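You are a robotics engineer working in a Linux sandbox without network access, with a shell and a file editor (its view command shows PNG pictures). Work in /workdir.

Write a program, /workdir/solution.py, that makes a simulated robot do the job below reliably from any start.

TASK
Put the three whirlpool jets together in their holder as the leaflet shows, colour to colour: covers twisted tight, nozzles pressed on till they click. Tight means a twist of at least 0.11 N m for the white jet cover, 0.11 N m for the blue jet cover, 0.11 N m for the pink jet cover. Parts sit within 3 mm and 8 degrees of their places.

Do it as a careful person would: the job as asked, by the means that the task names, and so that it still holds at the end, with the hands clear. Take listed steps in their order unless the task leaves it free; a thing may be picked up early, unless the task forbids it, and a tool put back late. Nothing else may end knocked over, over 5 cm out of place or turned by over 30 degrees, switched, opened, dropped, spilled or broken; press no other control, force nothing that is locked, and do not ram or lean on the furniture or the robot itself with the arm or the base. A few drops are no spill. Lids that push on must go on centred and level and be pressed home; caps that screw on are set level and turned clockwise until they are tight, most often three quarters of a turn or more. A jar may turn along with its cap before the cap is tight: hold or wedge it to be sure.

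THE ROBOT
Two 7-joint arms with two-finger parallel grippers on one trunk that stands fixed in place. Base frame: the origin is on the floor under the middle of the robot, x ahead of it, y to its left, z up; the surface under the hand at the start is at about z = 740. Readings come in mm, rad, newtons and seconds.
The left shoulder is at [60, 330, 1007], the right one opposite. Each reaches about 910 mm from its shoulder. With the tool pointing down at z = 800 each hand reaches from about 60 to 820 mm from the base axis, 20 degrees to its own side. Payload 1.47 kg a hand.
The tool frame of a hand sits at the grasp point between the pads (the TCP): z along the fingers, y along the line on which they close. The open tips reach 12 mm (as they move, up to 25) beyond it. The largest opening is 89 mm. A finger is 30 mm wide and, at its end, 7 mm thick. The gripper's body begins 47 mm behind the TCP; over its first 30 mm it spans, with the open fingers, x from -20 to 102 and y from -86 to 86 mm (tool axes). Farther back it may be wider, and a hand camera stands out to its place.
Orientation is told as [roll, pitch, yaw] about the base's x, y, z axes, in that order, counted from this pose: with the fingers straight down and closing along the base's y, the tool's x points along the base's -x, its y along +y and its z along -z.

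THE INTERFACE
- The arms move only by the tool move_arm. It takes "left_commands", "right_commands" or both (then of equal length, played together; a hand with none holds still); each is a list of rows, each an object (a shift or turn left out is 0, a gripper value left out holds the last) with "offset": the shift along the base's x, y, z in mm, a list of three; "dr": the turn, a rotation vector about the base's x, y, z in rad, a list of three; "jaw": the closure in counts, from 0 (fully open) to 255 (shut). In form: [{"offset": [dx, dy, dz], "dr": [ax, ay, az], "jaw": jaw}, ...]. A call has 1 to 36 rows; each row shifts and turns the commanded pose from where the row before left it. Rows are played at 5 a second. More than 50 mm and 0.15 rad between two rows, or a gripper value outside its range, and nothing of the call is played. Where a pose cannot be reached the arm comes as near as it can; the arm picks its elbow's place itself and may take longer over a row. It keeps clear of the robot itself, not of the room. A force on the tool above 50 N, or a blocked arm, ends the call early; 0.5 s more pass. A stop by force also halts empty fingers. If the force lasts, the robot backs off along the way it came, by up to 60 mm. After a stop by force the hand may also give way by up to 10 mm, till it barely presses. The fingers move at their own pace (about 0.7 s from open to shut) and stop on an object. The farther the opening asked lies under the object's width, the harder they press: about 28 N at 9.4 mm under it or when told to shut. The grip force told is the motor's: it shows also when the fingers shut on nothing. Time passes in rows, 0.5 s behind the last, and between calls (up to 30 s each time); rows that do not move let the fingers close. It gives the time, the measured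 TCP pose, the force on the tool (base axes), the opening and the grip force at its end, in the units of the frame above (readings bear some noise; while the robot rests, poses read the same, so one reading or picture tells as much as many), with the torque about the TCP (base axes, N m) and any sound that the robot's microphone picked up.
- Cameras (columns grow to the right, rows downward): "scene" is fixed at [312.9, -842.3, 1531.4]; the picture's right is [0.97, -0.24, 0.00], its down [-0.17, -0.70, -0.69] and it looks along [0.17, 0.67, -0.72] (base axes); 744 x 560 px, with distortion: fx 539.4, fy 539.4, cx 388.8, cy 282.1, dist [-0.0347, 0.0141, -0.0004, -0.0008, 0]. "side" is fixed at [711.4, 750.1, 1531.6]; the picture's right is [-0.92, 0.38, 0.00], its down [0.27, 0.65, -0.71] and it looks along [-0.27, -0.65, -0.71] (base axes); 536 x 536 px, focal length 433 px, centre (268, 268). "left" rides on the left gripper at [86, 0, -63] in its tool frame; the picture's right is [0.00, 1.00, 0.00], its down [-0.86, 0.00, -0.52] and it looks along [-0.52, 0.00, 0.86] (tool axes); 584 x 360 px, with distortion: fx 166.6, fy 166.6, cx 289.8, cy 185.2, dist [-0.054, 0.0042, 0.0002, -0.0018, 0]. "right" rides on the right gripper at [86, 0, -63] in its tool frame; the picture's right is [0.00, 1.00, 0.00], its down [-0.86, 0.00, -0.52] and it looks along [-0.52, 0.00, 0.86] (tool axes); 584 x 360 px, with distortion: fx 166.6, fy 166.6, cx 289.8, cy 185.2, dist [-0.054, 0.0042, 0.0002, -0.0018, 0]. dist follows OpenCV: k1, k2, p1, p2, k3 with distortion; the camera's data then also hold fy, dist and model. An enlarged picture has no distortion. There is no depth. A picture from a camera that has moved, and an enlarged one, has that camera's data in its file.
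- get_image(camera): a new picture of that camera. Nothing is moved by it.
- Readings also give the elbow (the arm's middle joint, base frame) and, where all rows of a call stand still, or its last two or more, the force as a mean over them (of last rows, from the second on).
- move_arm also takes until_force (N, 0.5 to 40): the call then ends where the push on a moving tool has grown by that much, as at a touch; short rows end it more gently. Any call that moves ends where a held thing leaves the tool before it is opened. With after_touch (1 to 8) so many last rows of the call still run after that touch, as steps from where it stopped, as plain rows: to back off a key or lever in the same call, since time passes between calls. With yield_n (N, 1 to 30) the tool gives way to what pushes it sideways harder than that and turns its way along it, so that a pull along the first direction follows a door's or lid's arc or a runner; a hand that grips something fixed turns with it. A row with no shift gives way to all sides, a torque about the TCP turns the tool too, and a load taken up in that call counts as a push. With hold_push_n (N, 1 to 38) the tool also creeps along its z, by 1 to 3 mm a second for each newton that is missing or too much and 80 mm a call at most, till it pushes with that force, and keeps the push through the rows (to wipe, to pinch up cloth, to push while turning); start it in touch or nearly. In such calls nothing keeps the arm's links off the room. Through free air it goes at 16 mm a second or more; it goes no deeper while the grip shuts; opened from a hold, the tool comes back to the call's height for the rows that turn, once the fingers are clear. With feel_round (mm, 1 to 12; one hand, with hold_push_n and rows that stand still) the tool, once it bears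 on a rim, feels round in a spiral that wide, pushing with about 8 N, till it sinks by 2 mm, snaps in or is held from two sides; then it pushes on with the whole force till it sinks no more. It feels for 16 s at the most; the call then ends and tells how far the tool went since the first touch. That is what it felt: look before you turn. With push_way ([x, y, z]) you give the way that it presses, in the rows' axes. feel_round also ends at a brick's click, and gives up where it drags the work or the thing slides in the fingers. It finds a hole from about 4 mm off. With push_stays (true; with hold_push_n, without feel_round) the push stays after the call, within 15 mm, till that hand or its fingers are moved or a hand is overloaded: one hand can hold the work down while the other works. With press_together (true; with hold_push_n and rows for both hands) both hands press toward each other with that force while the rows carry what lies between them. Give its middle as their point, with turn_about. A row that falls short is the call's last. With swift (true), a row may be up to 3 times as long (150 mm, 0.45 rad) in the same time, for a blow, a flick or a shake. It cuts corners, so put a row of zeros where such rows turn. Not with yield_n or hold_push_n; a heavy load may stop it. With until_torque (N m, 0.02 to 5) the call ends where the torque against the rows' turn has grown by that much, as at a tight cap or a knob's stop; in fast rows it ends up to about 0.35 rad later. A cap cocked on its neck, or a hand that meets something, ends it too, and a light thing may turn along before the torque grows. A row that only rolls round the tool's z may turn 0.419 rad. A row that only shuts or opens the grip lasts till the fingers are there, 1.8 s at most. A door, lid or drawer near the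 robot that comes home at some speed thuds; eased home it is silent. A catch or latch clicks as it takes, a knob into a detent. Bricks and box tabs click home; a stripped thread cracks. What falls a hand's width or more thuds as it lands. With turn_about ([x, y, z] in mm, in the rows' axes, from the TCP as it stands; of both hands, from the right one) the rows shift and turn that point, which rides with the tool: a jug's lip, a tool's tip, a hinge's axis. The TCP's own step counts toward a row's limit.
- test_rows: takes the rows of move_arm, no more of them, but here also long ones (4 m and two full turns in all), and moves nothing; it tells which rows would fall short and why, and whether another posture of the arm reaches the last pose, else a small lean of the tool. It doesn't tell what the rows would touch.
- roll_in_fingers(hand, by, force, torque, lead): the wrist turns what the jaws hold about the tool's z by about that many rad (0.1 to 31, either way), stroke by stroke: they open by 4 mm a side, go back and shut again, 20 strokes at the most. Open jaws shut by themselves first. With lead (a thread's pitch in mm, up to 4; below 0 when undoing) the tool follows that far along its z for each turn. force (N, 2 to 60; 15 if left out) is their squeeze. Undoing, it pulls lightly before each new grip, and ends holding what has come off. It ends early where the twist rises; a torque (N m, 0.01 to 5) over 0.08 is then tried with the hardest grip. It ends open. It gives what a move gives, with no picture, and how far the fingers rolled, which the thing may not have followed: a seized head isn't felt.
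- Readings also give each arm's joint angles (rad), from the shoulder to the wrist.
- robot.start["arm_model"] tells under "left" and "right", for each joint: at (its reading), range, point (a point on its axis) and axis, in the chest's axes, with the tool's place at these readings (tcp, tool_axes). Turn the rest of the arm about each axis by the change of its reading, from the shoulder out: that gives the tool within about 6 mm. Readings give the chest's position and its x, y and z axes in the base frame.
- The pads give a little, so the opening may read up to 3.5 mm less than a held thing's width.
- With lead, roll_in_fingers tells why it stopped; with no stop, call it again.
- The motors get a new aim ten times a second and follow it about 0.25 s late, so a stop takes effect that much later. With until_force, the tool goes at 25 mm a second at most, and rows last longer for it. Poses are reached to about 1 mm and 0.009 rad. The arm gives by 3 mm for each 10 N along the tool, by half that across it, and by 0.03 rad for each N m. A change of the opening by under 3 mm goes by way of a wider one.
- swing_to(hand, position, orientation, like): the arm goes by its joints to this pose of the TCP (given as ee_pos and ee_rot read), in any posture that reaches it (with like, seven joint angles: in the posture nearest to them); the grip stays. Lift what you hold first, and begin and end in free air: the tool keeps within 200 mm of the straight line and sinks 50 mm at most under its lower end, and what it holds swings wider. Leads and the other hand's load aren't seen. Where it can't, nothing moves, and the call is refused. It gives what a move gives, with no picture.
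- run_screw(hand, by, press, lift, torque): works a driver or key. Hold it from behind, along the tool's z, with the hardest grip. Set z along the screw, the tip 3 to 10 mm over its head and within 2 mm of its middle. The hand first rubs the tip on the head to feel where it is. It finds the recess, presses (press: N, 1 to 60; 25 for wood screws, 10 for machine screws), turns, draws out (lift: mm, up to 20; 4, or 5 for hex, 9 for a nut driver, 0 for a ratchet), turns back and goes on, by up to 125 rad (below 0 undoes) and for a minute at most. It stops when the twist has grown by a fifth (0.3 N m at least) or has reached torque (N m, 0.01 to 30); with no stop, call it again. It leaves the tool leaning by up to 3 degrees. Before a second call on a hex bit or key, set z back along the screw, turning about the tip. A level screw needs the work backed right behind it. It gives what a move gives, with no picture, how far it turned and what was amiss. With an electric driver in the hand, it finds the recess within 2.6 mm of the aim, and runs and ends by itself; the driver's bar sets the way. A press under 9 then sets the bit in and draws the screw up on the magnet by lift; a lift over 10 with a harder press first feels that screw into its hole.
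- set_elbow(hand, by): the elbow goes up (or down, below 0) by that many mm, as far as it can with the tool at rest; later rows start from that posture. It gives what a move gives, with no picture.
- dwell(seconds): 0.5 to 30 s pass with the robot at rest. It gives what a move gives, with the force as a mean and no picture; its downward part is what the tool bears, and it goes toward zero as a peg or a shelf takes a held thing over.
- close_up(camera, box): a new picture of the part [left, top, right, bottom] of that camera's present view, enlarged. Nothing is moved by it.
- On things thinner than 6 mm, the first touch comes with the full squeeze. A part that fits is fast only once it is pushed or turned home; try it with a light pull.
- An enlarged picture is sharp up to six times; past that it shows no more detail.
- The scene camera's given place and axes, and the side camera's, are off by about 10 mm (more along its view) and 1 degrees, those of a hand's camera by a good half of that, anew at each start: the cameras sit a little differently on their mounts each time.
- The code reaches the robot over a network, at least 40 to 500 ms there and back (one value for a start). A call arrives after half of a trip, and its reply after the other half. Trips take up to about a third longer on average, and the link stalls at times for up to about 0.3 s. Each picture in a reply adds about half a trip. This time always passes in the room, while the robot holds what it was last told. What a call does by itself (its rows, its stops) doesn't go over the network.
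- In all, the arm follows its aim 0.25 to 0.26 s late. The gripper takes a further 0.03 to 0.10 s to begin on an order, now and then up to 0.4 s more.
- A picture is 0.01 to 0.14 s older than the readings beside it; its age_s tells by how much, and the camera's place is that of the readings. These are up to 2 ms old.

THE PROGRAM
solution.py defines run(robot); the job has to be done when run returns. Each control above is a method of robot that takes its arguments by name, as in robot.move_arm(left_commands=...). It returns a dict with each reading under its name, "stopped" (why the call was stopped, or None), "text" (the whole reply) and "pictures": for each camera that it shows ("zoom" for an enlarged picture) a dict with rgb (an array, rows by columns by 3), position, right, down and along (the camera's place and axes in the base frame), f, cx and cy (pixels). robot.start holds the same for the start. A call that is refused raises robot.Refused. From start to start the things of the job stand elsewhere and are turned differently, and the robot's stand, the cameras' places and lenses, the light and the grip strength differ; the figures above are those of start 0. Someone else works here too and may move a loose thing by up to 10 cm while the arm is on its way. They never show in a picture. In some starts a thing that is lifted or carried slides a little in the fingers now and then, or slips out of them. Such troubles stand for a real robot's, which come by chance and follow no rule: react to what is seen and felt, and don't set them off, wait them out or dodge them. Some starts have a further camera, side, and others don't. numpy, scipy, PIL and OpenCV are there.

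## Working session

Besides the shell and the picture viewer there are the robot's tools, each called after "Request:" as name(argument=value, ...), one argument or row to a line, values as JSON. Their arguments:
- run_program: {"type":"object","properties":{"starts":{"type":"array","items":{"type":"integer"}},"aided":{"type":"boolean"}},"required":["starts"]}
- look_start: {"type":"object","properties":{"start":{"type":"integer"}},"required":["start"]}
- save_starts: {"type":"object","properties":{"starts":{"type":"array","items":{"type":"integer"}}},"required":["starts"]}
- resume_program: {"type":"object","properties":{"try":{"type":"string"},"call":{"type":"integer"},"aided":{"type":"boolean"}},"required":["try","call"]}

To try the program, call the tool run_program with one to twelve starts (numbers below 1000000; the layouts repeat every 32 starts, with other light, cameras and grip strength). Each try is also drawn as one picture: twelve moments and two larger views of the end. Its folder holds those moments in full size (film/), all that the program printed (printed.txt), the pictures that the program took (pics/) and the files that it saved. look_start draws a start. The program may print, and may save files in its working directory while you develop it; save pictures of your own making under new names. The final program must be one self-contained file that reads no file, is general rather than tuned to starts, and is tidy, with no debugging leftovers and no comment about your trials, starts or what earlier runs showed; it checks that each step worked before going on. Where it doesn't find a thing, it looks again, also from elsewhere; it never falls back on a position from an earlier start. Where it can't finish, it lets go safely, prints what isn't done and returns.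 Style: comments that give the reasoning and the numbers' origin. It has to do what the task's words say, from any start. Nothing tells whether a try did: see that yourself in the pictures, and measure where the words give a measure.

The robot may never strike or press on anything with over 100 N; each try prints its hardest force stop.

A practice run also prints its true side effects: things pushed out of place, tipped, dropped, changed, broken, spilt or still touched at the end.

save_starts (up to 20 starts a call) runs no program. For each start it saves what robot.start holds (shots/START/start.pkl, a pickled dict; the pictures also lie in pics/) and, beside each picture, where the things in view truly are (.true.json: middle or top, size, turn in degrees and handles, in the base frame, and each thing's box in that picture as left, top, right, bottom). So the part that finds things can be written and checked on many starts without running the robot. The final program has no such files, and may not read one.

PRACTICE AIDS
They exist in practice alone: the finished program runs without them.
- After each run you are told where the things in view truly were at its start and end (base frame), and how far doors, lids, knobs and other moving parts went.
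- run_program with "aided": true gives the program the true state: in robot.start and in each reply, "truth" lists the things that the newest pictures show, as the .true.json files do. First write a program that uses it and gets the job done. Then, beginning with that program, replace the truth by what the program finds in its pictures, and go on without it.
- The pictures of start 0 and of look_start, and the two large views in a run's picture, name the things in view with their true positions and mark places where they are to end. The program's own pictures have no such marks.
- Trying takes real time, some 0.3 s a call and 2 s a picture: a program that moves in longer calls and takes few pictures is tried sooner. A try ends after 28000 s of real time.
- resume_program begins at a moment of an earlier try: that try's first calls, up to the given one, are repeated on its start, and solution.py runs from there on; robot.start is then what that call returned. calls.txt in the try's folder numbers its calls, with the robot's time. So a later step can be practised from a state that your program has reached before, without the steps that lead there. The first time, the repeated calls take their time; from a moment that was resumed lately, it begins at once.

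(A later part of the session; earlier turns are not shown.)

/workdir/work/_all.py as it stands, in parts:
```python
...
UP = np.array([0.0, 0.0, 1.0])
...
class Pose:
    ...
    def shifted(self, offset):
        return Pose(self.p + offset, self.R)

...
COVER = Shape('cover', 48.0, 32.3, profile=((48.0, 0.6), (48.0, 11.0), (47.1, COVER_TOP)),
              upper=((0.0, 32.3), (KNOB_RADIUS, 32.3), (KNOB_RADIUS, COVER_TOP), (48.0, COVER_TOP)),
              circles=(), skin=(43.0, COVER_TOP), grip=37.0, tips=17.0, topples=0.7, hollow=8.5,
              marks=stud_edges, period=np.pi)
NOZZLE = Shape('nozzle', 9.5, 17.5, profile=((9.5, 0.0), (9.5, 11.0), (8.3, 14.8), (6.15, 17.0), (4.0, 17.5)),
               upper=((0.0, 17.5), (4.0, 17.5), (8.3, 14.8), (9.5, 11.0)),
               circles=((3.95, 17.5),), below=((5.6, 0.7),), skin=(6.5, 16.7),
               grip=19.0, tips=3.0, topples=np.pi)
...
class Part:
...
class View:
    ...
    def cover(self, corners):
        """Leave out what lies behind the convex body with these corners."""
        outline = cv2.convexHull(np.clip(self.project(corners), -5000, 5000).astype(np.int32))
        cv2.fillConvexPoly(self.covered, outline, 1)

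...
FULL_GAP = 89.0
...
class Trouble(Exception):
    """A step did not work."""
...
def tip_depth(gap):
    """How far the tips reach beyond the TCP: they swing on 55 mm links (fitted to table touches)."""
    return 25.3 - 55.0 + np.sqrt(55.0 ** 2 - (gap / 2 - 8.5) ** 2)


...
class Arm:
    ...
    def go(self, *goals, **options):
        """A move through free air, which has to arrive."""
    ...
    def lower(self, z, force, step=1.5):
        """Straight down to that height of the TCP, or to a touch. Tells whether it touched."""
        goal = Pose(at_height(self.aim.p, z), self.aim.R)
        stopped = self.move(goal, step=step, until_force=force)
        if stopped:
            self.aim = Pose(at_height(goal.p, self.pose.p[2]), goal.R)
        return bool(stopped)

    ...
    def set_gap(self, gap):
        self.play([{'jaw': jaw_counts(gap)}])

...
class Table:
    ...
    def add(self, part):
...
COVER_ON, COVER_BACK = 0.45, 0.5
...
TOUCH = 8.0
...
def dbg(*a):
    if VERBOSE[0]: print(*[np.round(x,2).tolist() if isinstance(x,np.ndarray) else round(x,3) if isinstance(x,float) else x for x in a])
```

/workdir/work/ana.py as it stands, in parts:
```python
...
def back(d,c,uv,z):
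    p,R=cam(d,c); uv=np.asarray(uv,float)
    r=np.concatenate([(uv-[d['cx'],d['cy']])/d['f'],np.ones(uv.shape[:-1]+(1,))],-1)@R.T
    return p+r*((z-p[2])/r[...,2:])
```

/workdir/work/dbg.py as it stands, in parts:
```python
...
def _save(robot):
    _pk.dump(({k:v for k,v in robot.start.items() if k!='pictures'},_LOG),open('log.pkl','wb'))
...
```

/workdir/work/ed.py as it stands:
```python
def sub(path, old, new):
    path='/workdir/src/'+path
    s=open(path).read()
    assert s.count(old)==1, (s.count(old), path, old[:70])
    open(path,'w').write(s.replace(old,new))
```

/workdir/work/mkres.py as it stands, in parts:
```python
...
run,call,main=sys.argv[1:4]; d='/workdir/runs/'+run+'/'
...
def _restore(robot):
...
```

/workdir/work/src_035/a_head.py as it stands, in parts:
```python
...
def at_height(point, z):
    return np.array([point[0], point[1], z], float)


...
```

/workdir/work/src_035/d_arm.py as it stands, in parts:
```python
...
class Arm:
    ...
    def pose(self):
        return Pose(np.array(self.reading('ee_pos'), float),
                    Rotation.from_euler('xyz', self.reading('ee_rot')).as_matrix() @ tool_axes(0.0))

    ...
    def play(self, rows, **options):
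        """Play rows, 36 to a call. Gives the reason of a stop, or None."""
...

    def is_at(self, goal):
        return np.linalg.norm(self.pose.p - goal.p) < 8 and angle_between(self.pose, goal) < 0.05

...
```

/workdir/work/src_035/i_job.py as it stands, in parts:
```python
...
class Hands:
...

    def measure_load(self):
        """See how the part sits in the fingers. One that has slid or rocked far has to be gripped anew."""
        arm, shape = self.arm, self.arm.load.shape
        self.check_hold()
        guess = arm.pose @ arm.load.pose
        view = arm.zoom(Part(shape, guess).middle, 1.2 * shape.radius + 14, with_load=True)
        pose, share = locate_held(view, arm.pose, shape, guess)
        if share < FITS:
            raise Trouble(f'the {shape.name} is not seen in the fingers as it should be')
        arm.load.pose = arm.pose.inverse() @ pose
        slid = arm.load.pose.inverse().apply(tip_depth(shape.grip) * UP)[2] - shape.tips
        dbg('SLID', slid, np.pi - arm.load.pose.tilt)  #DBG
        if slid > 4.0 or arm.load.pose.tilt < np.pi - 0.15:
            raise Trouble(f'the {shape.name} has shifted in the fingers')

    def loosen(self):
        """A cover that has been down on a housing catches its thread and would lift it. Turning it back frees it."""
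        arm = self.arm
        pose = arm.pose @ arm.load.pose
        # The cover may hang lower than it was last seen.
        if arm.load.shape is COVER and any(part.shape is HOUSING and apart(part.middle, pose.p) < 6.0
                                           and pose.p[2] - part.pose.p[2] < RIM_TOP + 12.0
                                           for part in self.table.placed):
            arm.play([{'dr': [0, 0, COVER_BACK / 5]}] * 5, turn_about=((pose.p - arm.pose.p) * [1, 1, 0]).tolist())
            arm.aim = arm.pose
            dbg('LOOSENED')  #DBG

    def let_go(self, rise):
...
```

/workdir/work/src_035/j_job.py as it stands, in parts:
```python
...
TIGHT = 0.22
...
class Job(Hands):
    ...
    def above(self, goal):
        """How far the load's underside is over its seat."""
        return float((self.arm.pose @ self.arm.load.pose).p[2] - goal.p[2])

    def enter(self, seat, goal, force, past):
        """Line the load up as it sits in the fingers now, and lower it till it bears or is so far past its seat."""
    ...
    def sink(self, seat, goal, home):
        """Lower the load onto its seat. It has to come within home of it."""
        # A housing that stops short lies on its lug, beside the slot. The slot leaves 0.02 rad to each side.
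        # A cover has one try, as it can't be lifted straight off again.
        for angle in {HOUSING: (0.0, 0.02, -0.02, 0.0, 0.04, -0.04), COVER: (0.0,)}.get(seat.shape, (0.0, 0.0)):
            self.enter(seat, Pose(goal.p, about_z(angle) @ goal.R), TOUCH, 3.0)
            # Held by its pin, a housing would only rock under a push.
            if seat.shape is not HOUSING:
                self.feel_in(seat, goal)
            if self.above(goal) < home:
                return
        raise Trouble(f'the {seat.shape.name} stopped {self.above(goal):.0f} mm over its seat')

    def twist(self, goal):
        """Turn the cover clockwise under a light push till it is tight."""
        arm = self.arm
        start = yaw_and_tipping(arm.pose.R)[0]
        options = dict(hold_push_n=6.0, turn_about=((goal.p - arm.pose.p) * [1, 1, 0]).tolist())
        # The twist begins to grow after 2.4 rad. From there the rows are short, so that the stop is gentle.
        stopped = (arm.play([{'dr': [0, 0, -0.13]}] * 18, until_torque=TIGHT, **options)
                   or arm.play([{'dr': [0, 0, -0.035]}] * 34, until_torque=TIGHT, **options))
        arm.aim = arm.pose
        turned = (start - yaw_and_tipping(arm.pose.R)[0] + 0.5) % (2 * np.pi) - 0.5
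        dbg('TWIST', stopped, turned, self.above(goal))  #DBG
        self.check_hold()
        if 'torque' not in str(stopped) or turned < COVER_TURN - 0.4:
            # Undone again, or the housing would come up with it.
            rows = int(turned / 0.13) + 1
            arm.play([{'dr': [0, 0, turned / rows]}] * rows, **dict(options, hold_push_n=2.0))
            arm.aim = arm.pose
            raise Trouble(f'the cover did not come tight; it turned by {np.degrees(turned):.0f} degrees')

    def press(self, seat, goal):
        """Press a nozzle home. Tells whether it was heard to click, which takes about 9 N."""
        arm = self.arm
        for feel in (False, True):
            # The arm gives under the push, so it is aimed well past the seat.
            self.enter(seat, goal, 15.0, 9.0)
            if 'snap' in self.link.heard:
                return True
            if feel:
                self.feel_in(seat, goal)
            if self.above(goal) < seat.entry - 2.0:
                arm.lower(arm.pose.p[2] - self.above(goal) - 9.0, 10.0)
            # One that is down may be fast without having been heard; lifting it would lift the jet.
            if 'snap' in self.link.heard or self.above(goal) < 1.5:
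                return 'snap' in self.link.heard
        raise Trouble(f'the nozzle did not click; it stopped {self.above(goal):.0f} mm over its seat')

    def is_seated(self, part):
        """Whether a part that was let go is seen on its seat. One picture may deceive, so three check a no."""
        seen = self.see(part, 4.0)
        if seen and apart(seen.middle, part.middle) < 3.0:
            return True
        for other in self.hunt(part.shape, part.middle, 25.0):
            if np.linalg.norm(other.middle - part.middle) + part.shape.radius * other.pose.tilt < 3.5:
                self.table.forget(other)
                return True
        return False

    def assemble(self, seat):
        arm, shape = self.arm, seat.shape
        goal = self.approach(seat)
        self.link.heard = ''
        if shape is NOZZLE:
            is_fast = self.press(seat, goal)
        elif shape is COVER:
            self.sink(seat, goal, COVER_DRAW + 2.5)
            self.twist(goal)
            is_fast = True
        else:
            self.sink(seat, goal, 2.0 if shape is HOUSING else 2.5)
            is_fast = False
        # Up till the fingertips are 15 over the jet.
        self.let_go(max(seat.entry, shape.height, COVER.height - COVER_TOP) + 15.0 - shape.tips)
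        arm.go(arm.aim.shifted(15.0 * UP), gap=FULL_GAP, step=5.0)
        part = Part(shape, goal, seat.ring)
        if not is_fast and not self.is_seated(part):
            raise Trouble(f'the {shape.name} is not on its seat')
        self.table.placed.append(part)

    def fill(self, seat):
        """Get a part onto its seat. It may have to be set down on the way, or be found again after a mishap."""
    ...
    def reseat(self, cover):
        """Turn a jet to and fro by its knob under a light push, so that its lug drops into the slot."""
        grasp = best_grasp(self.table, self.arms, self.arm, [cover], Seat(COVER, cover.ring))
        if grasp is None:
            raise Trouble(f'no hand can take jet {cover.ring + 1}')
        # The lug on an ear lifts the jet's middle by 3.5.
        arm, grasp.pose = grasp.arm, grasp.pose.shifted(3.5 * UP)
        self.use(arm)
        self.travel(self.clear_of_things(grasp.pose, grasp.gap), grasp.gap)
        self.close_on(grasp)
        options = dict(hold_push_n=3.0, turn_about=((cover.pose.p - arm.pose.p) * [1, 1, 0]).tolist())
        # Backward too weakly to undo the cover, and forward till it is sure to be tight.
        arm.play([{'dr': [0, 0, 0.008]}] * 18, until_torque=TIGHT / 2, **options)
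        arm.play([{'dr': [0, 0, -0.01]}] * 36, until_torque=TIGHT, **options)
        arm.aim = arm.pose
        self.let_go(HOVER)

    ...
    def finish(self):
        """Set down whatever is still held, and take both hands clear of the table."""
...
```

```bash
cd /workdir; cat src/h_plan.py; cat work/m17.py work/m18.py work/m5.py work/mkres.py work/build.sh
```

```text
# ----------------------------------------------------------------------------------------------
# Planning: which hand takes a part, how, and where it goes
# ----------------------------------------------------------------------------------------------

# The fingers come down this much wider than the part.
PLAY = 14.0
# Margin to other things, play and cost of a grasp, from roomy to just possible.
ROOM = ((9.0, PLAY, 0.0), (3.0, PLAY, 2.0), (0.0, PLAY / 2, 14.0))
# Far parts are reached with a leaning hand. Leaning toward the camera's side soon brings that down to the table.
LEANS = (0.0, -0.2, 0.2, -0.33, 0.33, -0.45, -0.55, -0.65, -0.8)
# A cover comes tight half a turn after it is set on, and the thread draws it down by 2.6 meanwhile.
COVER_TURN, COVER_SEAT, COVER_DRAW = np.pi, 20.4, 2.6
# The wrist keeps room to turn it so much farther, and so far back.
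COVER_ON, COVER_BACK = 0.45, 0.5


@dataclass(frozen=True)
class Seat:
    """A part's place in the finished jet."""
    shape: Shape
    ring: int
    stud: int = 0

    def on_base(self):
        """Its pose in the frame of what carries it: a nozzle on the cover, the others on the housing."""
        if self.shape is NOZZLE:
            return Pose(np.array([self.stud * STUD_CIRCLE, 0.0, COVER_TOP]))
        z = {HOUSING: 0.0, BUSH: HOUSING_FLOOR, IMPELLER: HOUSING_FLOOR + BUSH.height, COVER: COVER_SEAT}[self.shape]
        # The leaflet's view from above has the lugs toward the labels and the studs along the row.
        return Pose(z * UP, about_z(-np.pi / 2 if self.shape is COVER else 0.0))

    @property
    def base(self):
        return Seat(COVER if self.shape is NOZZLE else HOUSING, self.ring)

    def pose(self, holder):
        if self.shape is HOUSING:
            return holder @ Pose(np.array([0.0, (self.ring - 1) * RING_PITCH, PLATE_TOP]), about_z(np.pi))
        return self.base.pose(holder) @ self.on_base()

    @property
    def entry(self):
        """How far above its seat the part first meets the ring, pin, rim or stud."""
        if self.shape in (BUSH, IMPELLER):
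            return HOUSING.height - self.on_base().p[2]
        return {HOUSING: RING_TOP - PLATE_TOP, COVER: RIM_TOP - COVER_SEAT, NOZZLE: STUD_TOP - COVER_TOP}[self.shape]

    @property
    def kind(self):
        return self.shape, None if self.shape in PLAIN else self.ring

    def takes(self, part):
        return (part.shape, part.ring) == self.kind


@dataclass
class Grasp:
    arm: Arm
    part: Part
    pose: Pose
    gap: float
    cost: float = 0.0
    # The fingers come down this far short of the pose, and then slide into it.
    slide: np.ndarray = field(default_factory=lambda: np.zeros(3))


@lru_cache(maxsize=None)
def hand_points(gap):
    """Points all through the hand; the body, the camera and the wrist with 6 mm to spare."""
    blocks = [(corners, 7.0) for corners in hand_hulls(gap)[1:]]
    blocks += [(box_corners((-44, 36), (-62, 62), (-75, -41)), 14.0),
               (box_corners((36, 110), (-54, 54), (-95, -41)), 14.0),
               (box_corners((-52, 52), (-52, 52), (-250, -75)), 25.0)]
    points = []
    for corners, spacing in blocks:
        block = corners.reshape(2, 2, 2, 3)
        for axis in range(3):
            ends = np.take(block, 0, axis), np.take(block, 1, axis)
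            count = int(np.linalg.norm(ends[1] - ends[0], axis=-1).max() / spacing) + 2
            block = np.linspace(*ends, count, axis=axis)
        points.append(block.reshape(-1, 3))
    return np.vstack(points)


def clearance(heights, pose, points):
    points = pose.apply(points)
    return float(np.min(points[:, 2] - heights[cell(points)]))


def strain(arm, pose):
    """A cost for poses near the ends of the arm's reach, where it is least sure."""
    return max(0.0, abs(arm.stretch(pose) - 390.0) - 180.0) / 40.0


def grip_pose(shape, yaw, lean, inset=None):
    """The tool's pose on a part that stands at the origin, with the fingers' lowest corner at the height of its tips.

    inset is the part's place along the pads' width.
    """
    axes = tool_axes(yaw, lean)
    if inset is None:
        # A leaning hand holds a part near that corner, which leaves it the most of the pads. A nozzle
        # is always held off the middle, so that the fingers pass the cover's knob 4 mm farther out.
        inset = 9.0 * np.sign(lean) if lean else -4.0 * (shape is NOZZLE)
    height = shape.tips + FINGER_HALF * abs(np.sin(lean)) - inset * np.sin(lean)
    return Pose(height * UP - axes @ [inset, 0.0, tip_depth(shape.grip)], axes)


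def grip_yaws(shape):
    """Yaws of the hand against a part's own."""
    # A cover is held on the flats between the knob's twelve lobes, with the studs beside the fingers, one in view.
    return np.radians([15, 45, 135, 165, 195, 225, 315, 345] if shape is COVER else np.arange(0, 360, 15))


def righting(shape, held):
    """The lean of the hand that brings a held part nearest to upright.

    Gives that lean, the part as it then hangs with the tool at the origin and at no yaw, and how far
    the fingers then reach below it.
    """
    leans = np.linspace(*LEAN_RANGE, 124)
    lean = leans[np.argmax(-np.sin(leans) * held.R[0, 2] - np.cos(leans) * held.R[2, 2])]
    hanging = Part(shape, Pose(np.zeros(3), tool_axes(0.0, lean)) @ held)
    depth = tip_depth(shape.grip) * np.cos(lean) + FINGER_HALF * abs(np.sin(lean))
    return lean, hanging, max(0.0, hanging.foot[2] + depth)


def upright_grips(part):
    """Poses of the tool that hold a standing part, each with a cost."""
    for lean, yaw in product(LEANS, part.pose.yaw + grip_yaws(part.shape)):
        yield grip_pose(part.shape, yaw, lean).shifted(part.pose.p), 7.0 * abs(lean)


def fallen_grips(part):
    """Poses of the tool that hold a fallen part, each with a cost.

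    The fingers close level and across the part's axis, so that a change of lean can right it. A
    small part can be got out of a corner in any other way as well.
    """
    shape, axis, foot = part.shape, part.pose.R[:, 2], part.foot
    # The cover's studs may be anywhere, so the fingers stay over them. Other parts can be held higher than usual.
    lifts = [STUD_TOP + 2.0 - shape.tips] if shape is COVER else np.array([0.0, 0.2, 0.4]) * (shape.height - shape.tips)
    insets = (-9.0, -4.0, 0.0, 4.0, 9.0) if shape in SMALL else (None,)
    for yaw in heading(axis) + np.radians(np.arange(0, 360, 15)):
        closing = level(yaw + np.pi / 2)
        askew = abs(closing @ axis)
        if askew > 0.2 and shape not in SMALL:
            continue
        if shape in SMALL:
            stance = Pose(foot)
        else:
            anchor, tilted = (shape.tips + 6.0) * UP, turn(closing * np.arctan2(axis @ level(yaw), axis[2]))
            stance = Pose(part.pose.apply(anchor) - tilted @ anchor, tilted)
        for lean, inset, lift in product(LEANS, insets, lifts):
            pose = stance @ grip_pose(shape, yaw, lean, inset).shifted(lift * UP)
            held = pose.inverse() @ part.pose
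            # How far the pads reach onto the straight stretch that they squeeze.
            straight = (0.0, shape.profile[1][1] if shape in SMALL else shape.height)
            overlap = tip_depth(shape.grip) - held.apply(np.outer(straight, UP))[:, 2].min()
            if overlap > 2.0:
                _, hanging, fall = righting(shape, held)
                yield pose, (4.0 * abs(lean) + 6.0 * (hanging.pose.tilt + askew) + 0.5 * fall + 0.2 * lift
                             + 0.1 * abs(inset or 0.0) + 0.7 * max(0.0, 8.0 - overlap))


def least_width(part, tool):
    """How far the fingers may close on a part. One that lies askew to them can turn its flat ends to the pads."""
    return part.shape.height if abs(tool.R[:, 1] @ part.pose.R[:, 2]) > 0.5 else part.shape.grip


def greatest_width(part):
    """How wide a part may be between the pads. A small one that has fallen may be caught across its corners."""
    shape = part.shape
    return np.hypot(shape.grip, shape.profile[1][1]) if part.fallen and shape in SMALL else shape.grip


def look_pose(tool, shape):
    """Set back from a seat, so that the camera sees it past the fingers and their load."""
    return tool.shifted(level(heading(tool.R[:, 0]), -max(45.0, shape.radius + 28.0)) + 40.0 * UP)


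def seating(arm, held, seat, winding):
    """The best pose of the tool for setting a held part on its seat, as (cost, pose), or None."""
    target = seat.pose(arm.holder)
    tool = target @ held.inverse()
    # The fingers have to stand upright to fit into the housing and past the knob.
    if tool.R[2, 2] > -np.cos(0.15):
        return None
    if seat.shape is HOUSING:
        # The camera has to see the lug.
        spins = [0.0] if abs(held.R[1, 0]) < 0.75 and held.R[0, 0] > 0 else []
    elif seat.shape is COVER:
        spins = [0.0, np.pi]
    elif seat.shape is NOZZLE:
        # The camera on the outer side, where the knob hides nothing.
        spins = [heading(seat.stud * target.R[:, 0]) - heading(tool.R[:, 0])]
    else:
        spins = np.radians(np.arange(0, 360, 20))
    options = []
    for spin in spins:
        tool = target @ Pose(np.zeros(3), about_z(spin)) @ held.inverse()
        # Clockwise unwinds the left wrist and winds the right one.
        ends = arm.wound(tool) - arm.side * np.array([COVER_TURN + COVER_ON, -COVER_BACK]) * (seat.shape is COVER)
        look = look_pose(tool, seat.shape)
        if (arm.reaches(tool) and arm.reaches(look) and 0.15 < min(ends) and max(ends) < 6.0
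                and abs(arm.wound(look) - arm.wound(tool)) < 1):
            options.append((0.3 * abs(arm.wound(tool) - winding) + strain(arm, tool) + 0.5 * strain(arm, look), tool))
    return min(options, key=lambda option: option[0], default=None)


def best_grasp(table, arms, active, parts, seat):
    """The cheapest grasp of one of the parts, or None."""
    best = None
    for part in parts:
        fits = [(table.heights(margin, [part]), part.shape.grip + play, cost) for margin, play, cost in ROOM]
        for (pose, cost), arm in product(fallen_grips(part) if part.fallen else upright_grips(part), arms):
            cost += (strain(arm, pose) + 0.45 * abs(arm.wound(pose) - arm.winding) + 0.5 * (arm is not active)
                     + apart(part.middle, seat.pose(arm.holder).p) / 400.0)
            if (best and cost > best.cost) or not (arm.reaches(pose) and arm.reaches(pose.shifted(50.0 * UP))):
                continue
            gap, tightness = next(((gap, extra) for heights, gap, extra in fits
                                   if clearance(heights, pose, hand_points(gap)) >= 0), (None, None))
            # Nothing else may lie between the fingers as they close.
            if gap is None or clearance(fits[-1][0], pose, hand_points(least_width(part, pose))) < 0:
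                continue
            # A part that can't go straight to its seat has to be set down on the way.
            seated = not part.fallen and seating(arm, pose.inverse() @ part.pose, seat, arm.wound(pose))
            cost += tightness + (seated[0] if seated else 10.0) + 4.0 * sum(
                apart(pose.p, other.p) < 10 and angle_between(pose, other) < 0.4 for other in table.failed)
            if best is None or cost < best.cost:
                best = Grasp(arm, part, pose, gap, cost)
    return best


def wall_grasp(table, arms, part):
    """A grasp of a bush that lies against the inside of a housing's wall, or None.

    The fingers close along the wall. Opened to 21, their corners touch it when the TCP is 21 from
    the pin; so they come down 6 nearer to the pin.
    """
    for housing in table.placed:
        if part.shape is BUSH and housing.shape is HOUSING and 8.0 < apart(housing.middle, part.middle) < 38.0:
            outward = heading(part.middle - housing.middle)
            floor = housing.pose.p + level(outward, 21.0) + HOUSING_FLOOR * UP
            for arm, yaw in product(arms, (outward, outward + np.pi)):
                pose = grip_pose(BUSH, yaw, 0.0).shifted(floor)
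                if least_width(part, pose) < BUSH.grip:
                    # Closing so far, they have to pass over a bush that may be on the pin.
                    pose = pose.shifted(BUSH.height * UP)
                if arm.reaches(pose) and arm.reaches(pose.shifted(50.0 * UP)):
                    return Grasp(arm, part, pose, 21.0, slide=level(outward, 6.0))
    return None


def is_wedged(holder, part):
    """Whether a small part lies where two jets are too close together for the fingers to get round it."""
    x, y, z = holder.inverse().apply(part.middle)
    return part.shape in SMALL and abs(x) < 34.0 and abs(abs(y) - RING_PITCH / 2) < 17.0 and z < PLATE_TOP + RIM_TOP


def resting_place(table, arms, arm, seat):
    """A pose of the tool that sets its load on free table, from where a hand can take it straight to the seat."""
    shape = arm.load.shape
    lean, hanging, fall = righting(shape, arm.load.pose)
    foot = hanging.foot - fall * UP
    grips = [(other, grip_pose(shape, yaw, 0.0)) for other in arms for yaw in grip_yaws(shape)]
    grips = [(other, grip) for other, grip in grips if seating(other, grip.inverse(), seat, 0.0)]
    heights = table.heights(4.0)
    room = CELL * cv2.distanceTransform((table.bare & (heights < TABLE)).astype(np.uint8), cv2.DIST_L2, 5)
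    spots, room = MAP[::8, ::8].reshape(-1, 3), room[::8, ::8].ravel() - shape.radius
    here, goal = arm.pose, seat.pose(arm.holder).p
    costs = (np.linalg.norm((spots - here.p)[:, :2], axis=1) + np.linalg.norm((spots - goal)[:, :2], axis=1)
             + 8.0 * np.maximum(0, 45.0 - room))
    points = hand_points(shape.grip + PLAY)

    def is_easy(other, tool):
        """With some margin, since the part won't stand exactly as planned."""
        return (other.reaches(tool) and other.reaches(tool.shifted([0.0, -15.0 * other.side, 50.0]))
                and strain(other, tool) < 0.6 and 0.4 < other.wound(tool) < 5.7
                and clearance(heights, tool.shifted(2.0 * UP), points) > 0)

    # Nearer to the robot than 320 the arm folds up so far that its shoulder may flip over.
    for k in sorted(np.flatnonzero((room > 14.0) & (spots[:, 0] > 320.0)), key=costs.__getitem__):
        spot = at_height(spots[k], arm.holder.p[2])
        if not any(other.reaches(Pose(spot, tool_axes(other.bearing(spot) + np.pi))) for other, _ in grips):
            continue
        for spin in sorted(np.arange(-3.0, 3.1, 0.5), key=abs):
            yaw = yaw_and_tipping(here.R)[0] + arm.bearing(spot) - arm.bearing(here.p) + spin
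            tool = Pose(spot - about_z(yaw) @ foot, tool_axes(yaw, lean))
            rest = Pose(spot, about_z(yaw + hanging.pose.yaw))
            if (is_easy(arm, tool) and not any(apart(tool.p, other.p) < 40 for other in table.failed)
                    and any(is_easy(other, rest @ grip) for other, grip in grips)):
                return tool
    raise Trouble('there is no free place to set the part down')


def run(robot):
    job,rb=_restore(robot)
    def truth(tag):
        out={}
        for cam in ('scene',job.arm.name):
            r=job.link.call('get_image',camera=cam); t=r['truth']; t=t['things'] if isinstance(t,dict) else t
            for x in t:
                if x['name'].startswith('white jet'): out[x['name'][10:]]=(x['centre'],x['yaw'],x['tilt'])
        print(tag,out,'hand yaw %.1f z %.1f'%(np.degrees(yaw_and_tipping(job.arm.pose.R)[0]),job.arm.pose.p[2]),'F',job.arm.reading('contact_force'),'M',job.arm.reading('moment')[2],'gap',job.arm.gap,job.link.heard); job.link.heard=''
    try:
        seat=job.seats[0]
        while True:
            job.pick_up(seat)
            if seating(job.arm,job.arm.load.pose,seat,0.): break
            job.put_down(seat)
        arm=job.arm; goal=job.approach(seat); job.enter(seat,goal,TOUCH,3.); R0=arm.aim.R; truth('entered')
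        for name,slide,feel in (('plain',0,0),('feel',0,1),('slid',5.4,0),('slid feel',0,1)):
            if slide:
                arm.set_gap(45.); arm.go(arm.aim.shifted(slide*UP),step=2.); arm.set_gap(0.); arm.lower(arm.pose.p[2]-6,TOUCH)
            if feel:
                arm.play([STILL]*3,hold_push_n=TOUCH,feel_round=4.0); arm.aim=arm.pose; truth(name+' felt')
            arm.set_gap(0.); job.loosen(); truth(name+' loosened')
            arm.move(arm.aim.shifted(6*UP),step=3.); truth(name+' up')
            arm.move(arm.aim.shifted(8*UP),step=3.); truth(name+' up')
            arm.go(Pose(arm.aim.p,R0),step=3.); arm.go(Pose(at_height((goal@arm.load.pose.inverse()).p,arm.aim.p[2]),R0),step=1.); arm.settle()
            arm.lower(arm.pose.p[2]-20,TOUCH); truth('entered')
    finally: _save(rb)
def run(robot):
    job,rb=_restore(robot)
    def truth(tag):
        out={}
        for cam in ('scene',job.arm.name):
            r=job.link.call('get_image',camera=cam); t=r['truth']; t=t['things'] if isinstance(t,dict) else t
            for x in t:
                if x['name'].startswith('white jet'): out[x['name'][10:]]=(x['centre'],x['yaw'],x['tilt'])
        print(tag,out,'hand yaw %.1f z %.1f'%(np.degrees(yaw_and_tipping(job.arm.pose.R)[0]),job.arm.pose.p[2]),'F',job.arm.reading('contact_force'),'M',job.arm.reading('moment')[2],'gap',job.arm.gap,job.link.heard); job.link.heard=''
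    try:
        seat=job.seats[0]
        while True:
            job.pick_up(seat)
            if seating(job.arm,job.arm.load.pose,seat,0.): break
            job.put_down(seat)
        arm=job.arm; goal=job.approach(seat); job.enter(seat,goal,TOUCH,3.); R0=arm.aim.R; truth('entered')
        about=lambda:((goal.p-arm.pose.p)*[1,1,0]).tolist(); y0=yaw_and_tipping(arm.pose.R)[0]
        for fwd in (0.,0.2,0.4,0.6,0.9,1.2,1.6,2.2,1.2,0.6):
            n=int(round(fwd/.1))
            if n: arm.play([{'dr':[0,0,-.1]}]*n,turn_about=about())
            yf=np.degrees(yaw_and_tipping(arm.pose.R)[0]-y0)
            st=arm.play([{'dr':[0,0,.1]}]*max(n-2,0)+[{'dr':[0,0,.03]}]*18,turn_about=about(),until_torque=.08); arm.aim=arm.pose
            print('fwd %.0f back to %.0f'%(yf,np.degrees(yaw_and_tipping(arm.pose.R)[0]-y0)),'stopped' if st else 'free',arm.reading('moment')[2])
            if not st:
                arm.move(arm.aim.shifted(5*UP),step=2.5); truth(' up')
                arm.move(arm.aim.shifted(9*UP),step=3.)
                arm.go(Pose(at_height((goal@arm.load.pose.inverse()).p,arm.aim.p[2]),R0),step=1.); arm.settle()
                arm.lower(arm.pose.p[2]-20,TOUCH)
            else: arm.go(Pose(arm.aim.p,R0))
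    finally: _save(rb)
_run=run
def run(robot):
    try: _run(robot)
    finally: _save(robot)
# mkres.py run call main.py : dev build that resumes from a checkpoint
import sys,pickle,base64,zlib,glob,subprocess
run,call,main=sys.argv[1:4]; d='/workdir/runs/'+run+'/'
cps=sorted(int(f.split('cp_')[1][:-4]) for f in glob.glob(d+'cp_*.pkl'))
cp=pickle.load(open(d+'cp_%s.pkl'%call,'rb')); s,log=pickle.load(open(d+'log.pkl','rb'))
cp['model']=s['arm_model']; cp['start']={k:v for k,v in s.items() if k!='truth'}
import json,numpy as np
cp['pics']={h:json.load(open(d+'pics/000_%s.json'%h)) for h in('left','right')}
cp['last']={k:v for k,v in [l[2] for l in log[:int(call)] if 'left_ee_pos' in l[2]][-1].items() if k!='truth'}
open('/workdir/work/_res.py','w').write('''
import base64,zlib
_CP=_pk.loads(zlib.decompress(base64.b64decode(%r)))
def _restore(robot):
    cp=_CP; st=dict(cp['start']); st['pictures']={h:dict(p,rgb=np.zeros((360,584,3),np.uint8)) for h,p in cp['pics'].items()}
    class Rb:
        start=st
        def __getattr__(s,k): return getattr(robot,k)
    job=Job(Rb()); job.link.reply=cp['last']
    for a,c in zip(job.arms,cp['arms']): a.mount,a.holder,a.table_hue,a.label_hues,a.aim=c[0],Pose(c[1],c[2]),c[3],c[4],Pose(c[5],c[6])
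    T=job.table; T.bare=np.unpackbits(cp['bare'])[:T.bare.size].reshape(T.bare.shape).astype(bool); T.map_ground(job.arms[1].holder)
    mk=lambda n,p,R,ring:Part([s for s in SHAPES if s.name==n][0],Pose(p,R),ring)
    T.loose=[mk(*x) for x in cp['loose']]; T.placed=[mk(*x) for x in cp['placed']]
    job.seats=job.seats[cp['done']:]; job.arm=[a for a in job.arms if a.name==cp['arm']][0]
    return job,Rb()
'''%base64.b64encode(zlib.compress(pickle.dumps(cp)))+open('/workdir/work/'+main).read())
subprocess.run(['bash','/workdir/work/build.sh','_res.py'])
#!/bin/bash
# build.sh [main.py] : dev build; no argument: final build
cd /workdir
if [ -n "$1" ]; then cat src/[a-y]_*.py work/dbg.py "work/$1" > solution.py; else cat src/[a-y]_*.py | grep -v '#DBG' > solution.py; fi
python3 -c "import ast;ast.parse(open('solution.py').read())" && wc -l solution.py
```

```bash
cd /workdir/work; cat > e1.py <<'EOF'
from ed import sub
sub('i_job.py','''    def measure_load(self):
        """See how the part sits in the fingers. One that has slid or rocked far has to be gripped anew."""
''','''    def measure_load(self, may_slide=4.0):
        """See how the part sits in the fingers. One that has slid or rocked far has to be gripped anew."""
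''')
sub('i_job.py','if slid > 4.0 or arm.load','if slid > may_slide or arm.load')
sub('i_job.py','''        """A cover that has been down on a housing catches its thread and would lift it. Turning it back frees it."""
''','''        """Free a cover that has been down on a housing: it has caught the thread and would lift the housing.

        Just caught, it sticks when turned back. Once turned on by 0.2 or more, it comes off within
        0.3 behind where it caught.
        """
''')
sub('i_job.py','''            arm.play([{'dr': [0, 0, COVER_BACK / 5]}] * 5, turn_about=((pose.p - arm.pose.p) * [1, 1, 0]).tolist())
            arm.aim = arm.pose
            dbg('LOOSENED')  #DBG
''','''            for forward in (0.4, 0.7):
                arm.spin(pose.p, -forward, 0.1)
                if not arm.spin(pose.p, forward + 0.35, 0.03, until_torque=0.08):
                    dbg('LOOSENED', forward)  #DBG
                    return
''')
sub('d_arm.py','''    def is_at(self, goal):
''','''    def spin(self, centre, angle, step, **options):
        """Turn about the upright through a point, in rows of about that step. Gives the reason of a stop, or None."""
        count = max(1, round(abs(angle) / step))
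        stopped = self.play([{'dr': [0.0, 0.0, angle / count]}] * count,
                            turn_about=at_height(centre - self.pose.p, 0.0).tolist(), **options)
        self.aim = self.pose
        return stopped

    def is_at(self, goal):
''')
sub('j_job.py','''        options = dict(hold_push_n=6.0, turn_about=((goal.p - arm.pose.p) * [1, 1, 0]).tolist())
        # The twist begins to grow after 2.4 rad. From there the rows are short, so that the stop is gentle.
        stopped = (arm.play([{'dr': [0, 0, -0.13]}] * 18, until_torque=TIGHT, **options)
                   or arm.play([{'dr': [0, 0, -0.035]}] * 34, until_torque=TIGHT, **options))
        arm.aim = arm.pose
''','''        # The twist begins to grow after 2.4 rad. From there the rows are short, so that the stop is gentle.
        stopped = (arm.spin(goal.p, -2.34, 0.13, hold_push_n=6.0, until_torque=TIGHT)
                   or arm.spin(goal.p, -1.19, 0.035, hold_push_n=6.0, until_torque=TIGHT))
''')
sub('j_job.py','''            rows = int(turned / 0.13) + 1
            arm.play([{'dr': [0, 0, turned / rows]}] * rows, **dict(options, hold_push_n=2.0))
            arm.aim = arm.pose
''','''            arm.spin(goal.p, turned, 0.1, hold_push_n=2.0)
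''')
sub('j_job.py','''        options = dict(hold_push_n=3.0, turn_about=((cover.pose.p - arm.pose.p) * [1, 1, 0]).tolist())
        # Backward too weakly to undo the cover, and forward till it is sure to be tight.
        arm.play([{'dr': [0, 0, 0.008]}] * 18, until_torque=TIGHT / 2, **options)
        arm.play([{'dr': [0, 0, -0.01]}] * 36, until_torque=TIGHT, **options)
        arm.aim = arm.pose
''','''        # Backward too weakly to undo the cover, and forward till it is sure to be tight.
        arm.spin(cover.pose.p, 0.144, 0.008, hold_push_n=3.0, until_torque=TIGHT / 2)
        arm.spin(cover.pose.p, -0.36, 0.01, hold_push_n=3.0, until_torque=TIGHT)
''')
EOF
python3 e1.py; grep -n "def at_height" -A3 ../src/a_head.py; grep -n "def locate_held" -A32 ../src/g_parts.py; grep -n "^3[0-9][0-9]\|^4[0-9][0-9]" ../runs/035_start24/calls.txt | head -0; cat ../runs/035_start24/printed.txt | head -20; cat ../runs/035_start22/printed.txt | head
```

```text
48:def at_height(point, z):
49-    return np.array([point[0], point[1], z], float)
50-
51-
36:def locate_held(view, tool, shape, guess):
37-    """Fit a part in the fingers. Gives the pose and the share that fits.
38-
39-    The pads keep it in the middle, but it can slide down or along them, turn, and rock between them.
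40-    """
41-    x, y, z = tool.R.T
42-    none = np.zeros(3)
43-    flat = [[*(3 * x), *none], [*y, *none]] + ([[*none, *(0.1 * guess.R[:, 2])]] if shape.marks else [])
44-
45-    def fit(pose, freedom, reaches):
46-        if shape is HOUSING:
47-            pose = find_yaw(view, shape, pose) or pose
48-        return refine([view], pose, shape.edges, freedom, reaches)
49-
50-    pose, share = fit(slide_onto_edges(view, guess, shape.round_edges, 3.0, shape.height / 2), flat, (8.0, 4.0, 2.0))
51-    dbg('LOAD', shape.name, share, (pose.p - guess.p) @ tool.R, rotvec(pose.R @ guess.R.T) @ tool.R)  #DBG
52-    # One picture tells a part's distance only to 1 mm, so its height is kept unless it has clearly changed.
53-    if share > 0.85 and np.linalg.norm(pose.p - guess.p) < 2.0:
54-        return pose, share
55-    pads, trials = tool.p + 20 * z, []
56-    for drop, rock in product(np.arange(0.0, 15.1, 2.5), (0.0, 0.1, -0.1, 0.22, -0.22, 0.35, -0.35, 0.5, -0.5)):
57-        trial = Pose(pads, turn(rock * y)) @ guess.shifted(drop * z - pads)
58-        trial = slide_onto_edges(view, trial, shape.round_edges, 3.0, shape.height / 2)
59-        trials.append((view.support(trial, shape.edges(trial.inverse().apply(view.camera.p))), trial))
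60-    fits = [fit(trial, flat + [[*(3 * z), *none], [*none, *(0.1 * y)]], (5.0, 3.0, 2.0))
61-            for _, trial in sorted(trials, key=lambda trial: -trial[0])[:6]]
62-    free, free_share = max(fits, key=lambda found: found[1])
63-    dbg('FREE', shape.name, free_share, (free.p - guess.p) @ tool.R, rotvec(free.R @ guess.R.T) @ tool.R)  #DBG
64-    return (free, free_share) if free_share > share + 0.05 else (pose, share)
65-
66-
67-def ring_of(views, part, labels):
68-    """The ring whose label is nearest to the part's colour; None for a plain part."""
246 s: the housing has shifted in the fingers.
649 s: the cover is not seen where it was.
1116 s: the left hand did not get through: stopped in row 33 (left hand): the held thing left the tool; the commanded pose is now the measured one.
All three jets are put together.
414 s: the impeller is not seen where it was.
570 s: the cover has shifted in the fingers.
610 s: the cover has shifted in the fingers.
688 s: the cover has shifted in the fingers.
All three jets are put together.
```

```bash
cd /workdir; grep -n "torque" runs/035_start24/calls.txt | cut -c1-330 | head -12; ls runs/035_start24/ | head; head -3 runs/035_start24/calls.txt | cut -c1-300
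```

```text
calls.txt
film
film.png
pics
printed.txt
solution.py
1 3.3 s move_arm
2 5.0 s swing_to
3 7.1 s move_arm
```

```bash
cd /workdir/work; cat > e2.py <<'EOF'
from ed import sub
sub('j_job.py','''            # Held by its pin, a housing would only rock under a push.
''','''            if seat.shape is COVER and self.above(goal) > home:
                # It may be down, having slid since it was seen. The knob's top 8 are enough to turn it by.
                self.measure_load(may_slide=COVER.height - COVER.tips - 8.0)
            # Held by its pin, a housing would only rock under a push.
''')
sub('j_job.py','''            # One that is down may be fast without having been heard; lifting it would lift the jet.
''','''            # One that is down is not lifted again: if it were fast, the jet would come up with it.
''')
sub('j_job.py','''    def is_seated(self, part):
''','''    def press_top(self, nozzle):
        """Press on a nozzle that stands on its stud, with the tips of the shut fingers. Tells whether it clicked.

        Fingers that hold a nozzle too low bear on the cover before it is home.
        """
        arm, over = self.arm, self.arm.aim
        arm.set_gap(0.0)
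        top = nozzle.pose.p[2] + NOZZLE.height + tip_depth(0.0)
        arm.lower(top + 8.0, TOUCH, step=4.5)
        arm.lower(top - 9.0, CLICK)
        dbg('TOP', arm.pose.p[2] - top, self.link.heard)  #DBG
        arm.go(over, step=5.0)
        arm.set_gap(FULL_GAP)
        return 'snap' in self.link.heard

    def is_seated(self, part):
''')
sub('j_job.py','''        """Press a nozzle home. Tells whether it was heard to click, which takes about 9 N."""
''','''        """Press a nozzle home. Tells whether it was heard to click."""
''')
sub('j_job.py','self.enter(seat, goal, 15.0, 9.0)','self.enter(seat, goal, CLICK, 9.0)')
sub('j_job.py','''STILL = ''','''# A nozzle clicks at about 9 N.
CLICK = 15.0
STILL = ''')
sub('j_job.py','''            raise Trouble(f'the {shape.name} is not on its seat')
''','''            raise Trouble(f'the {shape.name} is not on its seat')
        if not is_fast and shape is NOZZLE:
            self.press_top(part)
''')
EOF
python3 e2.py; grep -n "def assemble" -A28 ../src/j_job.py; cat dbg.py | head -50; cat m12.py
```

```text
298:    def assemble(self, seat):
299-        arm, shape = self.arm, seat.shape
300-        goal = self.approach(seat)
301-        self.link.heard = ''
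302-        if shape is NOZZLE:
303-            is_fast = self.press(seat, goal)
304-        elif shape is COVER:
305-            self.sink(seat, goal, COVER_DRAW + 2.5)
306-            self.twist(goal)
307-            is_fast = True
308-        else:
309-            self.sink(seat, goal, 2.0 if shape is HOUSING else 2.5)
310-            is_fast = False
311-        # Up till the fingertips are 15 over the jet.
312-        self.let_go(max(seat.entry, shape.height, COVER.height - COVER_TOP) + 15.0 - shape.tips)
313-        arm.go(arm.aim.shifted(15.0 * UP), gap=FULL_GAP, step=5.0)
314-        part = Part(shape, goal, seat.ring)
315-        if not is_fast and not self.is_seated(part):
316-            raise Trouble(f'the {shape.name} is not on its seat')
317-        if not is_fast and shape is NOZZLE:
318-            self.press_top(part)
319-        self.table.placed.append(part)
320-
321-    def fill(self, seat):
322-        """Get a part onto its seat. It may have to be set down on the way, or be found again after a mishap."""
323-        dbg('=====', seat.shape.name, seat.ring, seat.stud, len(_LOG)); _checkpoint(self)  #DBG
324-        mishap = None
325-        for _ in range(14):
326-            try:


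# ---- development only
import pickle as _pk, traceback as _tb, time as _tm
_LOG=[]; _DBG=open('debug.txt','w')
def dbg(*a):
    print(*[np.round(x,2).tolist() if isinstance(x,np.ndarray) else round(x,3) if isinstance(x,float) else x for x in a],file=_DBG,flush=True)
_call0=Link.call
def _call(self,name,**a):
    r=_call0(self,name,**a)
    _LOG.append((name,a,{k:v for k,v in r.items() if k!='pictures'},list(r.get('pictures',{}))))
    if r.get('pictures'): dbg('  #%d pic %s'%(len(_LOG),name))
    elif 'left_ee_pos' in r:
        h=a.get('hand') or ('left' if 'left_commands' in a else 'right')
        extra=[l for l in r['text'].split('\n') if not l.startswith(('clock','left_','right_','chest')) and 'joints allow' not in l]
        o={k:v for k,v in a.items() if 'commands' not in k}
        dbg('  #%d t%.0f %s n%d %s p%s r%s F%s M%s gap %.1f/%.0f j7 %.2f %s'%(len(_LOG),r['clock'],h[0],len(a.get(h+'_commands',[])),o or '',r[h+'_ee_pos'],r[h+'_ee_rot'],r.get(h+'_mean force',r[h+'_contact_force']),r[h+'_moment'][2],r[h+'_finger_gap'],r[h+'_grasp_force'],r[h+'_joint angles'][6],' | '.join(extra)[:400]))
    return r
Link.call=_call
def _save(robot):
    _pk.dump(({k:v for k,v in robot.start.items() if k!='pictures'},_LOG),open('log.pkl','wb'))
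def _checkpoint(job):
    T=job.table; P=lambda p:(p.shape.name,p.pose.p,p.pose.R,p.ring)
    _pk.dump(dict(bare=np.packbits(T.bare),loose=[P(p) for p in T.loose],placed=[P(p) for p in T.placed],done=18-len(job.seats),arm=job.arm.name,
        arms=[(a.mount,a.holder.p,a.holder.R,a.table_hue,a.label_hues,a.aim.p,a.aim.R) for a in job.arms]),open('cp_%d.pkl'%len(_LOG),'wb'))
# misseats jets before the final inspection
_inspect=Job.inspect; _DONE=set()
def _knock(self,cover):
    if cover.ring not in _DONE:
        _DONE.add(cover.ring); ang={2:-.06,0:.06,1:-.13}[cover.ring]
        dbg('BEFORE',self.stands_flat(cover))
        g=best_grasp(self.table,self.arms,self.arm,[cover],Seat(COVER,cover.ring)); arm=g.arm; self.use(arm)
        self.travel(self.clear_of_things(g.pose,g.gap),g.gap); self.close_on(g); z=arm.pose.p[2]
        arm.go(arm.aim.shifted(7.2*UP),step=1.5); arm.go(Pose(arm.aim.p,about_z(ang)@arm.aim.R)); arm.lower(z-2,3.)
        print('test misseat',cover.ring,round(arm.pose.p[2]-z,1)); self.let_go(HOVER)
    return _inspect(self,cover)
Job.inspect=_knock
_run=run
def run(robot):
    try: _run(robot)
    finally: _save(robot)
```

```bash
cd /workdir/work; cat > e3.py <<'EOF'
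from ed import sub
sub('j_job.py','''        if not is_fast and shape is NOZZLE:
            self.press_top(part)
''','')
sub('j_job.py','''        arm.go(arm.aim.shifted(15.0 * UP), gap=FULL_GAP, step=5.0)
        part = Part(shape, goal''','''        if shape is NOZZLE and not is_fast:
            is_fast = self.press_top(goal)
        arm.go(arm.aim.shifted(15.0 * UP), gap=FULL_GAP, step=5.0)
        part = Part(shape, goal''')
s=open('../src/j_job.py').read(); a=s.index('    def press_top'); b=s.index('    def is_seated')
s=s[:a]+'''    def press_top(self, goal):
        """Press on a nozzle that stands on its stud with the tips of the shut fingers. Tells whether it clicked.

        This is for one that sat so high in the fingers that they bore on the cover before it was home.
        """
        arm, over = self.arm, self.arm.aim
        home = goal.p[2] + NOZZLE.height + tip_depth(0.0)
        arm.set_gap(0.0)
        arm.lower(home - 9.0, CLICK)
        short = arm.pose.p[2] - home
        dbg('TOP', short, self.link.heard)  #DBG
        arm.go(over, step=5.0)
        # Until it clicks, a nozzle stands 2 high.
        if 'snap' not in self.link.heard and short > 1.2:
            raise Trouble(f'the nozzle did not click; it stands {short:.0f} mm over its seat')
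        return 'snap' in self.link.heard

'''+s[b:]
open('../src/j_job.py','w').write(s)
EOF
python3 e3.py
cat > m19.py <<'EOF'
# covers: slide after the last look (ring 2), forced trouble after catching (ring 0), forced trouble after slide (ring 1); nozzles: pressed too weakly
def run(robot):
    job,rb=_restore(robot)
    def truth(tag,col):
        out={}
        for cam in ('scene',job.arm.name):
            r=job.link.call('get_image',camera=cam); t=r['truth']; t=t['things'] if isinstance(t,dict) else t
            for x in t:
                if x['name'].startswith(col): out[x['name']]=(x['centre'],x['yaw'],x['tilt'])
        print(tag,out)
    COL={2:'white',1:'blue',0:'pink'}; done=set(); _enter=Job.enter; _top=Job.press_top; _back=Job.back_off
    def enter(self,seat,goal,force,past):
        arm=self.arm; key=(seat.shape,seat.ring,seat.stud); first=key not in done; done.add(key)
        if seat.shape is NOZZLE and first and seat.ring==2:
            # stand it on its stud, take it again 3 lower, and press as usual
            _enter(self,seat,goal,3.,past); h=self.above(goal); arm.set_gap(26.); arm.go(arm.aim.shifted(-3.*UP),step=1.); arm.set_gap(0.)
            print('regripped low at',round(h,1),self.link.heard); arm.lower(arm.pose.p[2]-9,force); print(' then',round(self.above(goal),1),self.link.heard); return
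        _enter(self,seat,goal,force,past)
        if seat.shape is COVER and first:
            if seat.ring!=0:
                arm.set_gap(45.); arm.go(arm.aim.shifted(5.4*UP),step=2.); arm.set_gap(0.); arm.lower(arm.pose.p[2]-6,TOUCH); print('slid',round(self.above(goal),1))
            if seat.ring!=2: raise Trouble('test trouble')
    def back(self):
        _back(self); truth('backed off',COL[self.seats[0].ring])
    Job.enter=enter; Job.back_off=back
    _press=Job.press
    def press(self,seat,goal):
        r=_press(self,seat,goal)
        if seat.ring==0: self.link.heard=''; return False
        return r
    Job.press=press
    try:
        for k in range(7):
            job.fill(job.seats[0]); job.seats.pop(0)
        job.finish()
    finally: _save(rb)
EOF
cd ..; python3 work/mkres.py 034_start132 368 m19.py
```

```text
2373 solution.py
```

Request:
resume_program(
  try="034_start132",
  call=368,
  aided=true,
)

```text
start 132: the program ran to its end; ended at 1050 s after 291 calls; force stops 0; side effects: none; picture: runs/038_start132/film.png
truly, at the start (base frame, mm): white jet housing middle [567.0, 473.0, 756.0], turned 107.0 degrees; ceramic bush middle [668.0, -68.0, 744.0], turned -179.0 degrees; impeller middle [446.0, 62.0, 752.0], turned -67.0 degrees; blue jet housing middle [443.0, 333.0, 756.0], turned 107.0 degrees; ceramic bush middle [443.0, 173.0, 744.0], turned 88.0 degrees; impeller middle [655.0, 57.0, 752.0], turned -155.0 degrees; pink jet housing middle [703.0, 356.0, 756.0], turned 13.0 degrees; ceramic bush middle [782.0, 238.0, 744.0], turned 67.0 degrees; impeller middle [691.0, 220.0, 752.0], turned -167.0 degrees; white jet cover middle [647.0, -392.0, 756.0], turned 78.0 degrees; white nozzle middle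 [748.0, -279.0, 749.0], turned -176.0 degrees; white nozzle middle [685.0, -131.0, 749.0], turned 16.0 degrees; blue jet cover middle [483.0, -466.0, 756.0], turned 157.0 degrees; blue nozzle middle [714.0, -71.0, 749.0], turned -171.0 degrees; blue nozzle middle [688.0, -241.0, 749.0], turned -82.0 degrees; pink jet cover middle [331.0, -240.0, 756.0], turned -4.0 degrees
truly, at the end (base frame, mm): white jet housing middle [546.0, 125.0, 764.0], turned -90.0 degrees; impeller middle [551.0, 124.0, 772.0], turned -49.0 degrees; blue jet housing middle [546.0, 0.0, 764.0], turned -91.0 degrees; impeller middle [551.0, -126.0, 772.0], turned -134.0 degrees; pink jet housing middle [546.0, -126.0, 764.0], turned -90.0 degrees; impeller middle [551.0, 0.0, 772.0], turned 170.0 degrees; white jet cover middle [551.0, 125.0, 784.0], turned -90.0 degrees; white nozzle middle [551.0, 91.0, 790.0], turned -55.0 degrees; white nozzle middle [551.0, 159.0, 789.0], turned -43.0 degrees; blue jet cover middle [551.0, 0.0, 784.0], turned 88.0 degrees; blue nozzle middle [714.0, -71.0, 749.0], turned -171.0 degrees; blue nozzle middle [688.0, -241.0, 749.0], turned -82.0 degrees; pink jet cover middle [551.0, -126.0, 784.0], turned -91.0 degrees; pink nozzle middle [550.0, -160.0, 789.0], turned -33.0 degrees; pink nozzle middle [551.0, -92.0, 789.0], turned -129.0 degrees
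slid 7.8
595 s: test trouble.
backed off {'pink jet housing': ([546.0, -126.0, 764.0], -89.0, 0), 'pink jet cover': ([551.0, -126.0, 832.0], 110.0, 0), 'pink nozzle': ([524.0, -230.0, 749.0], 66.0, 0)}
slid 7.6
698 s: test trouble.
backed off {'blue jet housing': ([546.0, 0.0, 764.0], -89.0, 0), 'blue jet cover': ([551.0, 1.0, 831.0], -70.0, 0), 'blue nozzle': ([688.0, -241.0, 749.0], -82.0, 0)}
regripped low at 4.5 
 then -2.4 snap
regripped low at 5.0 
 then -0.2
```

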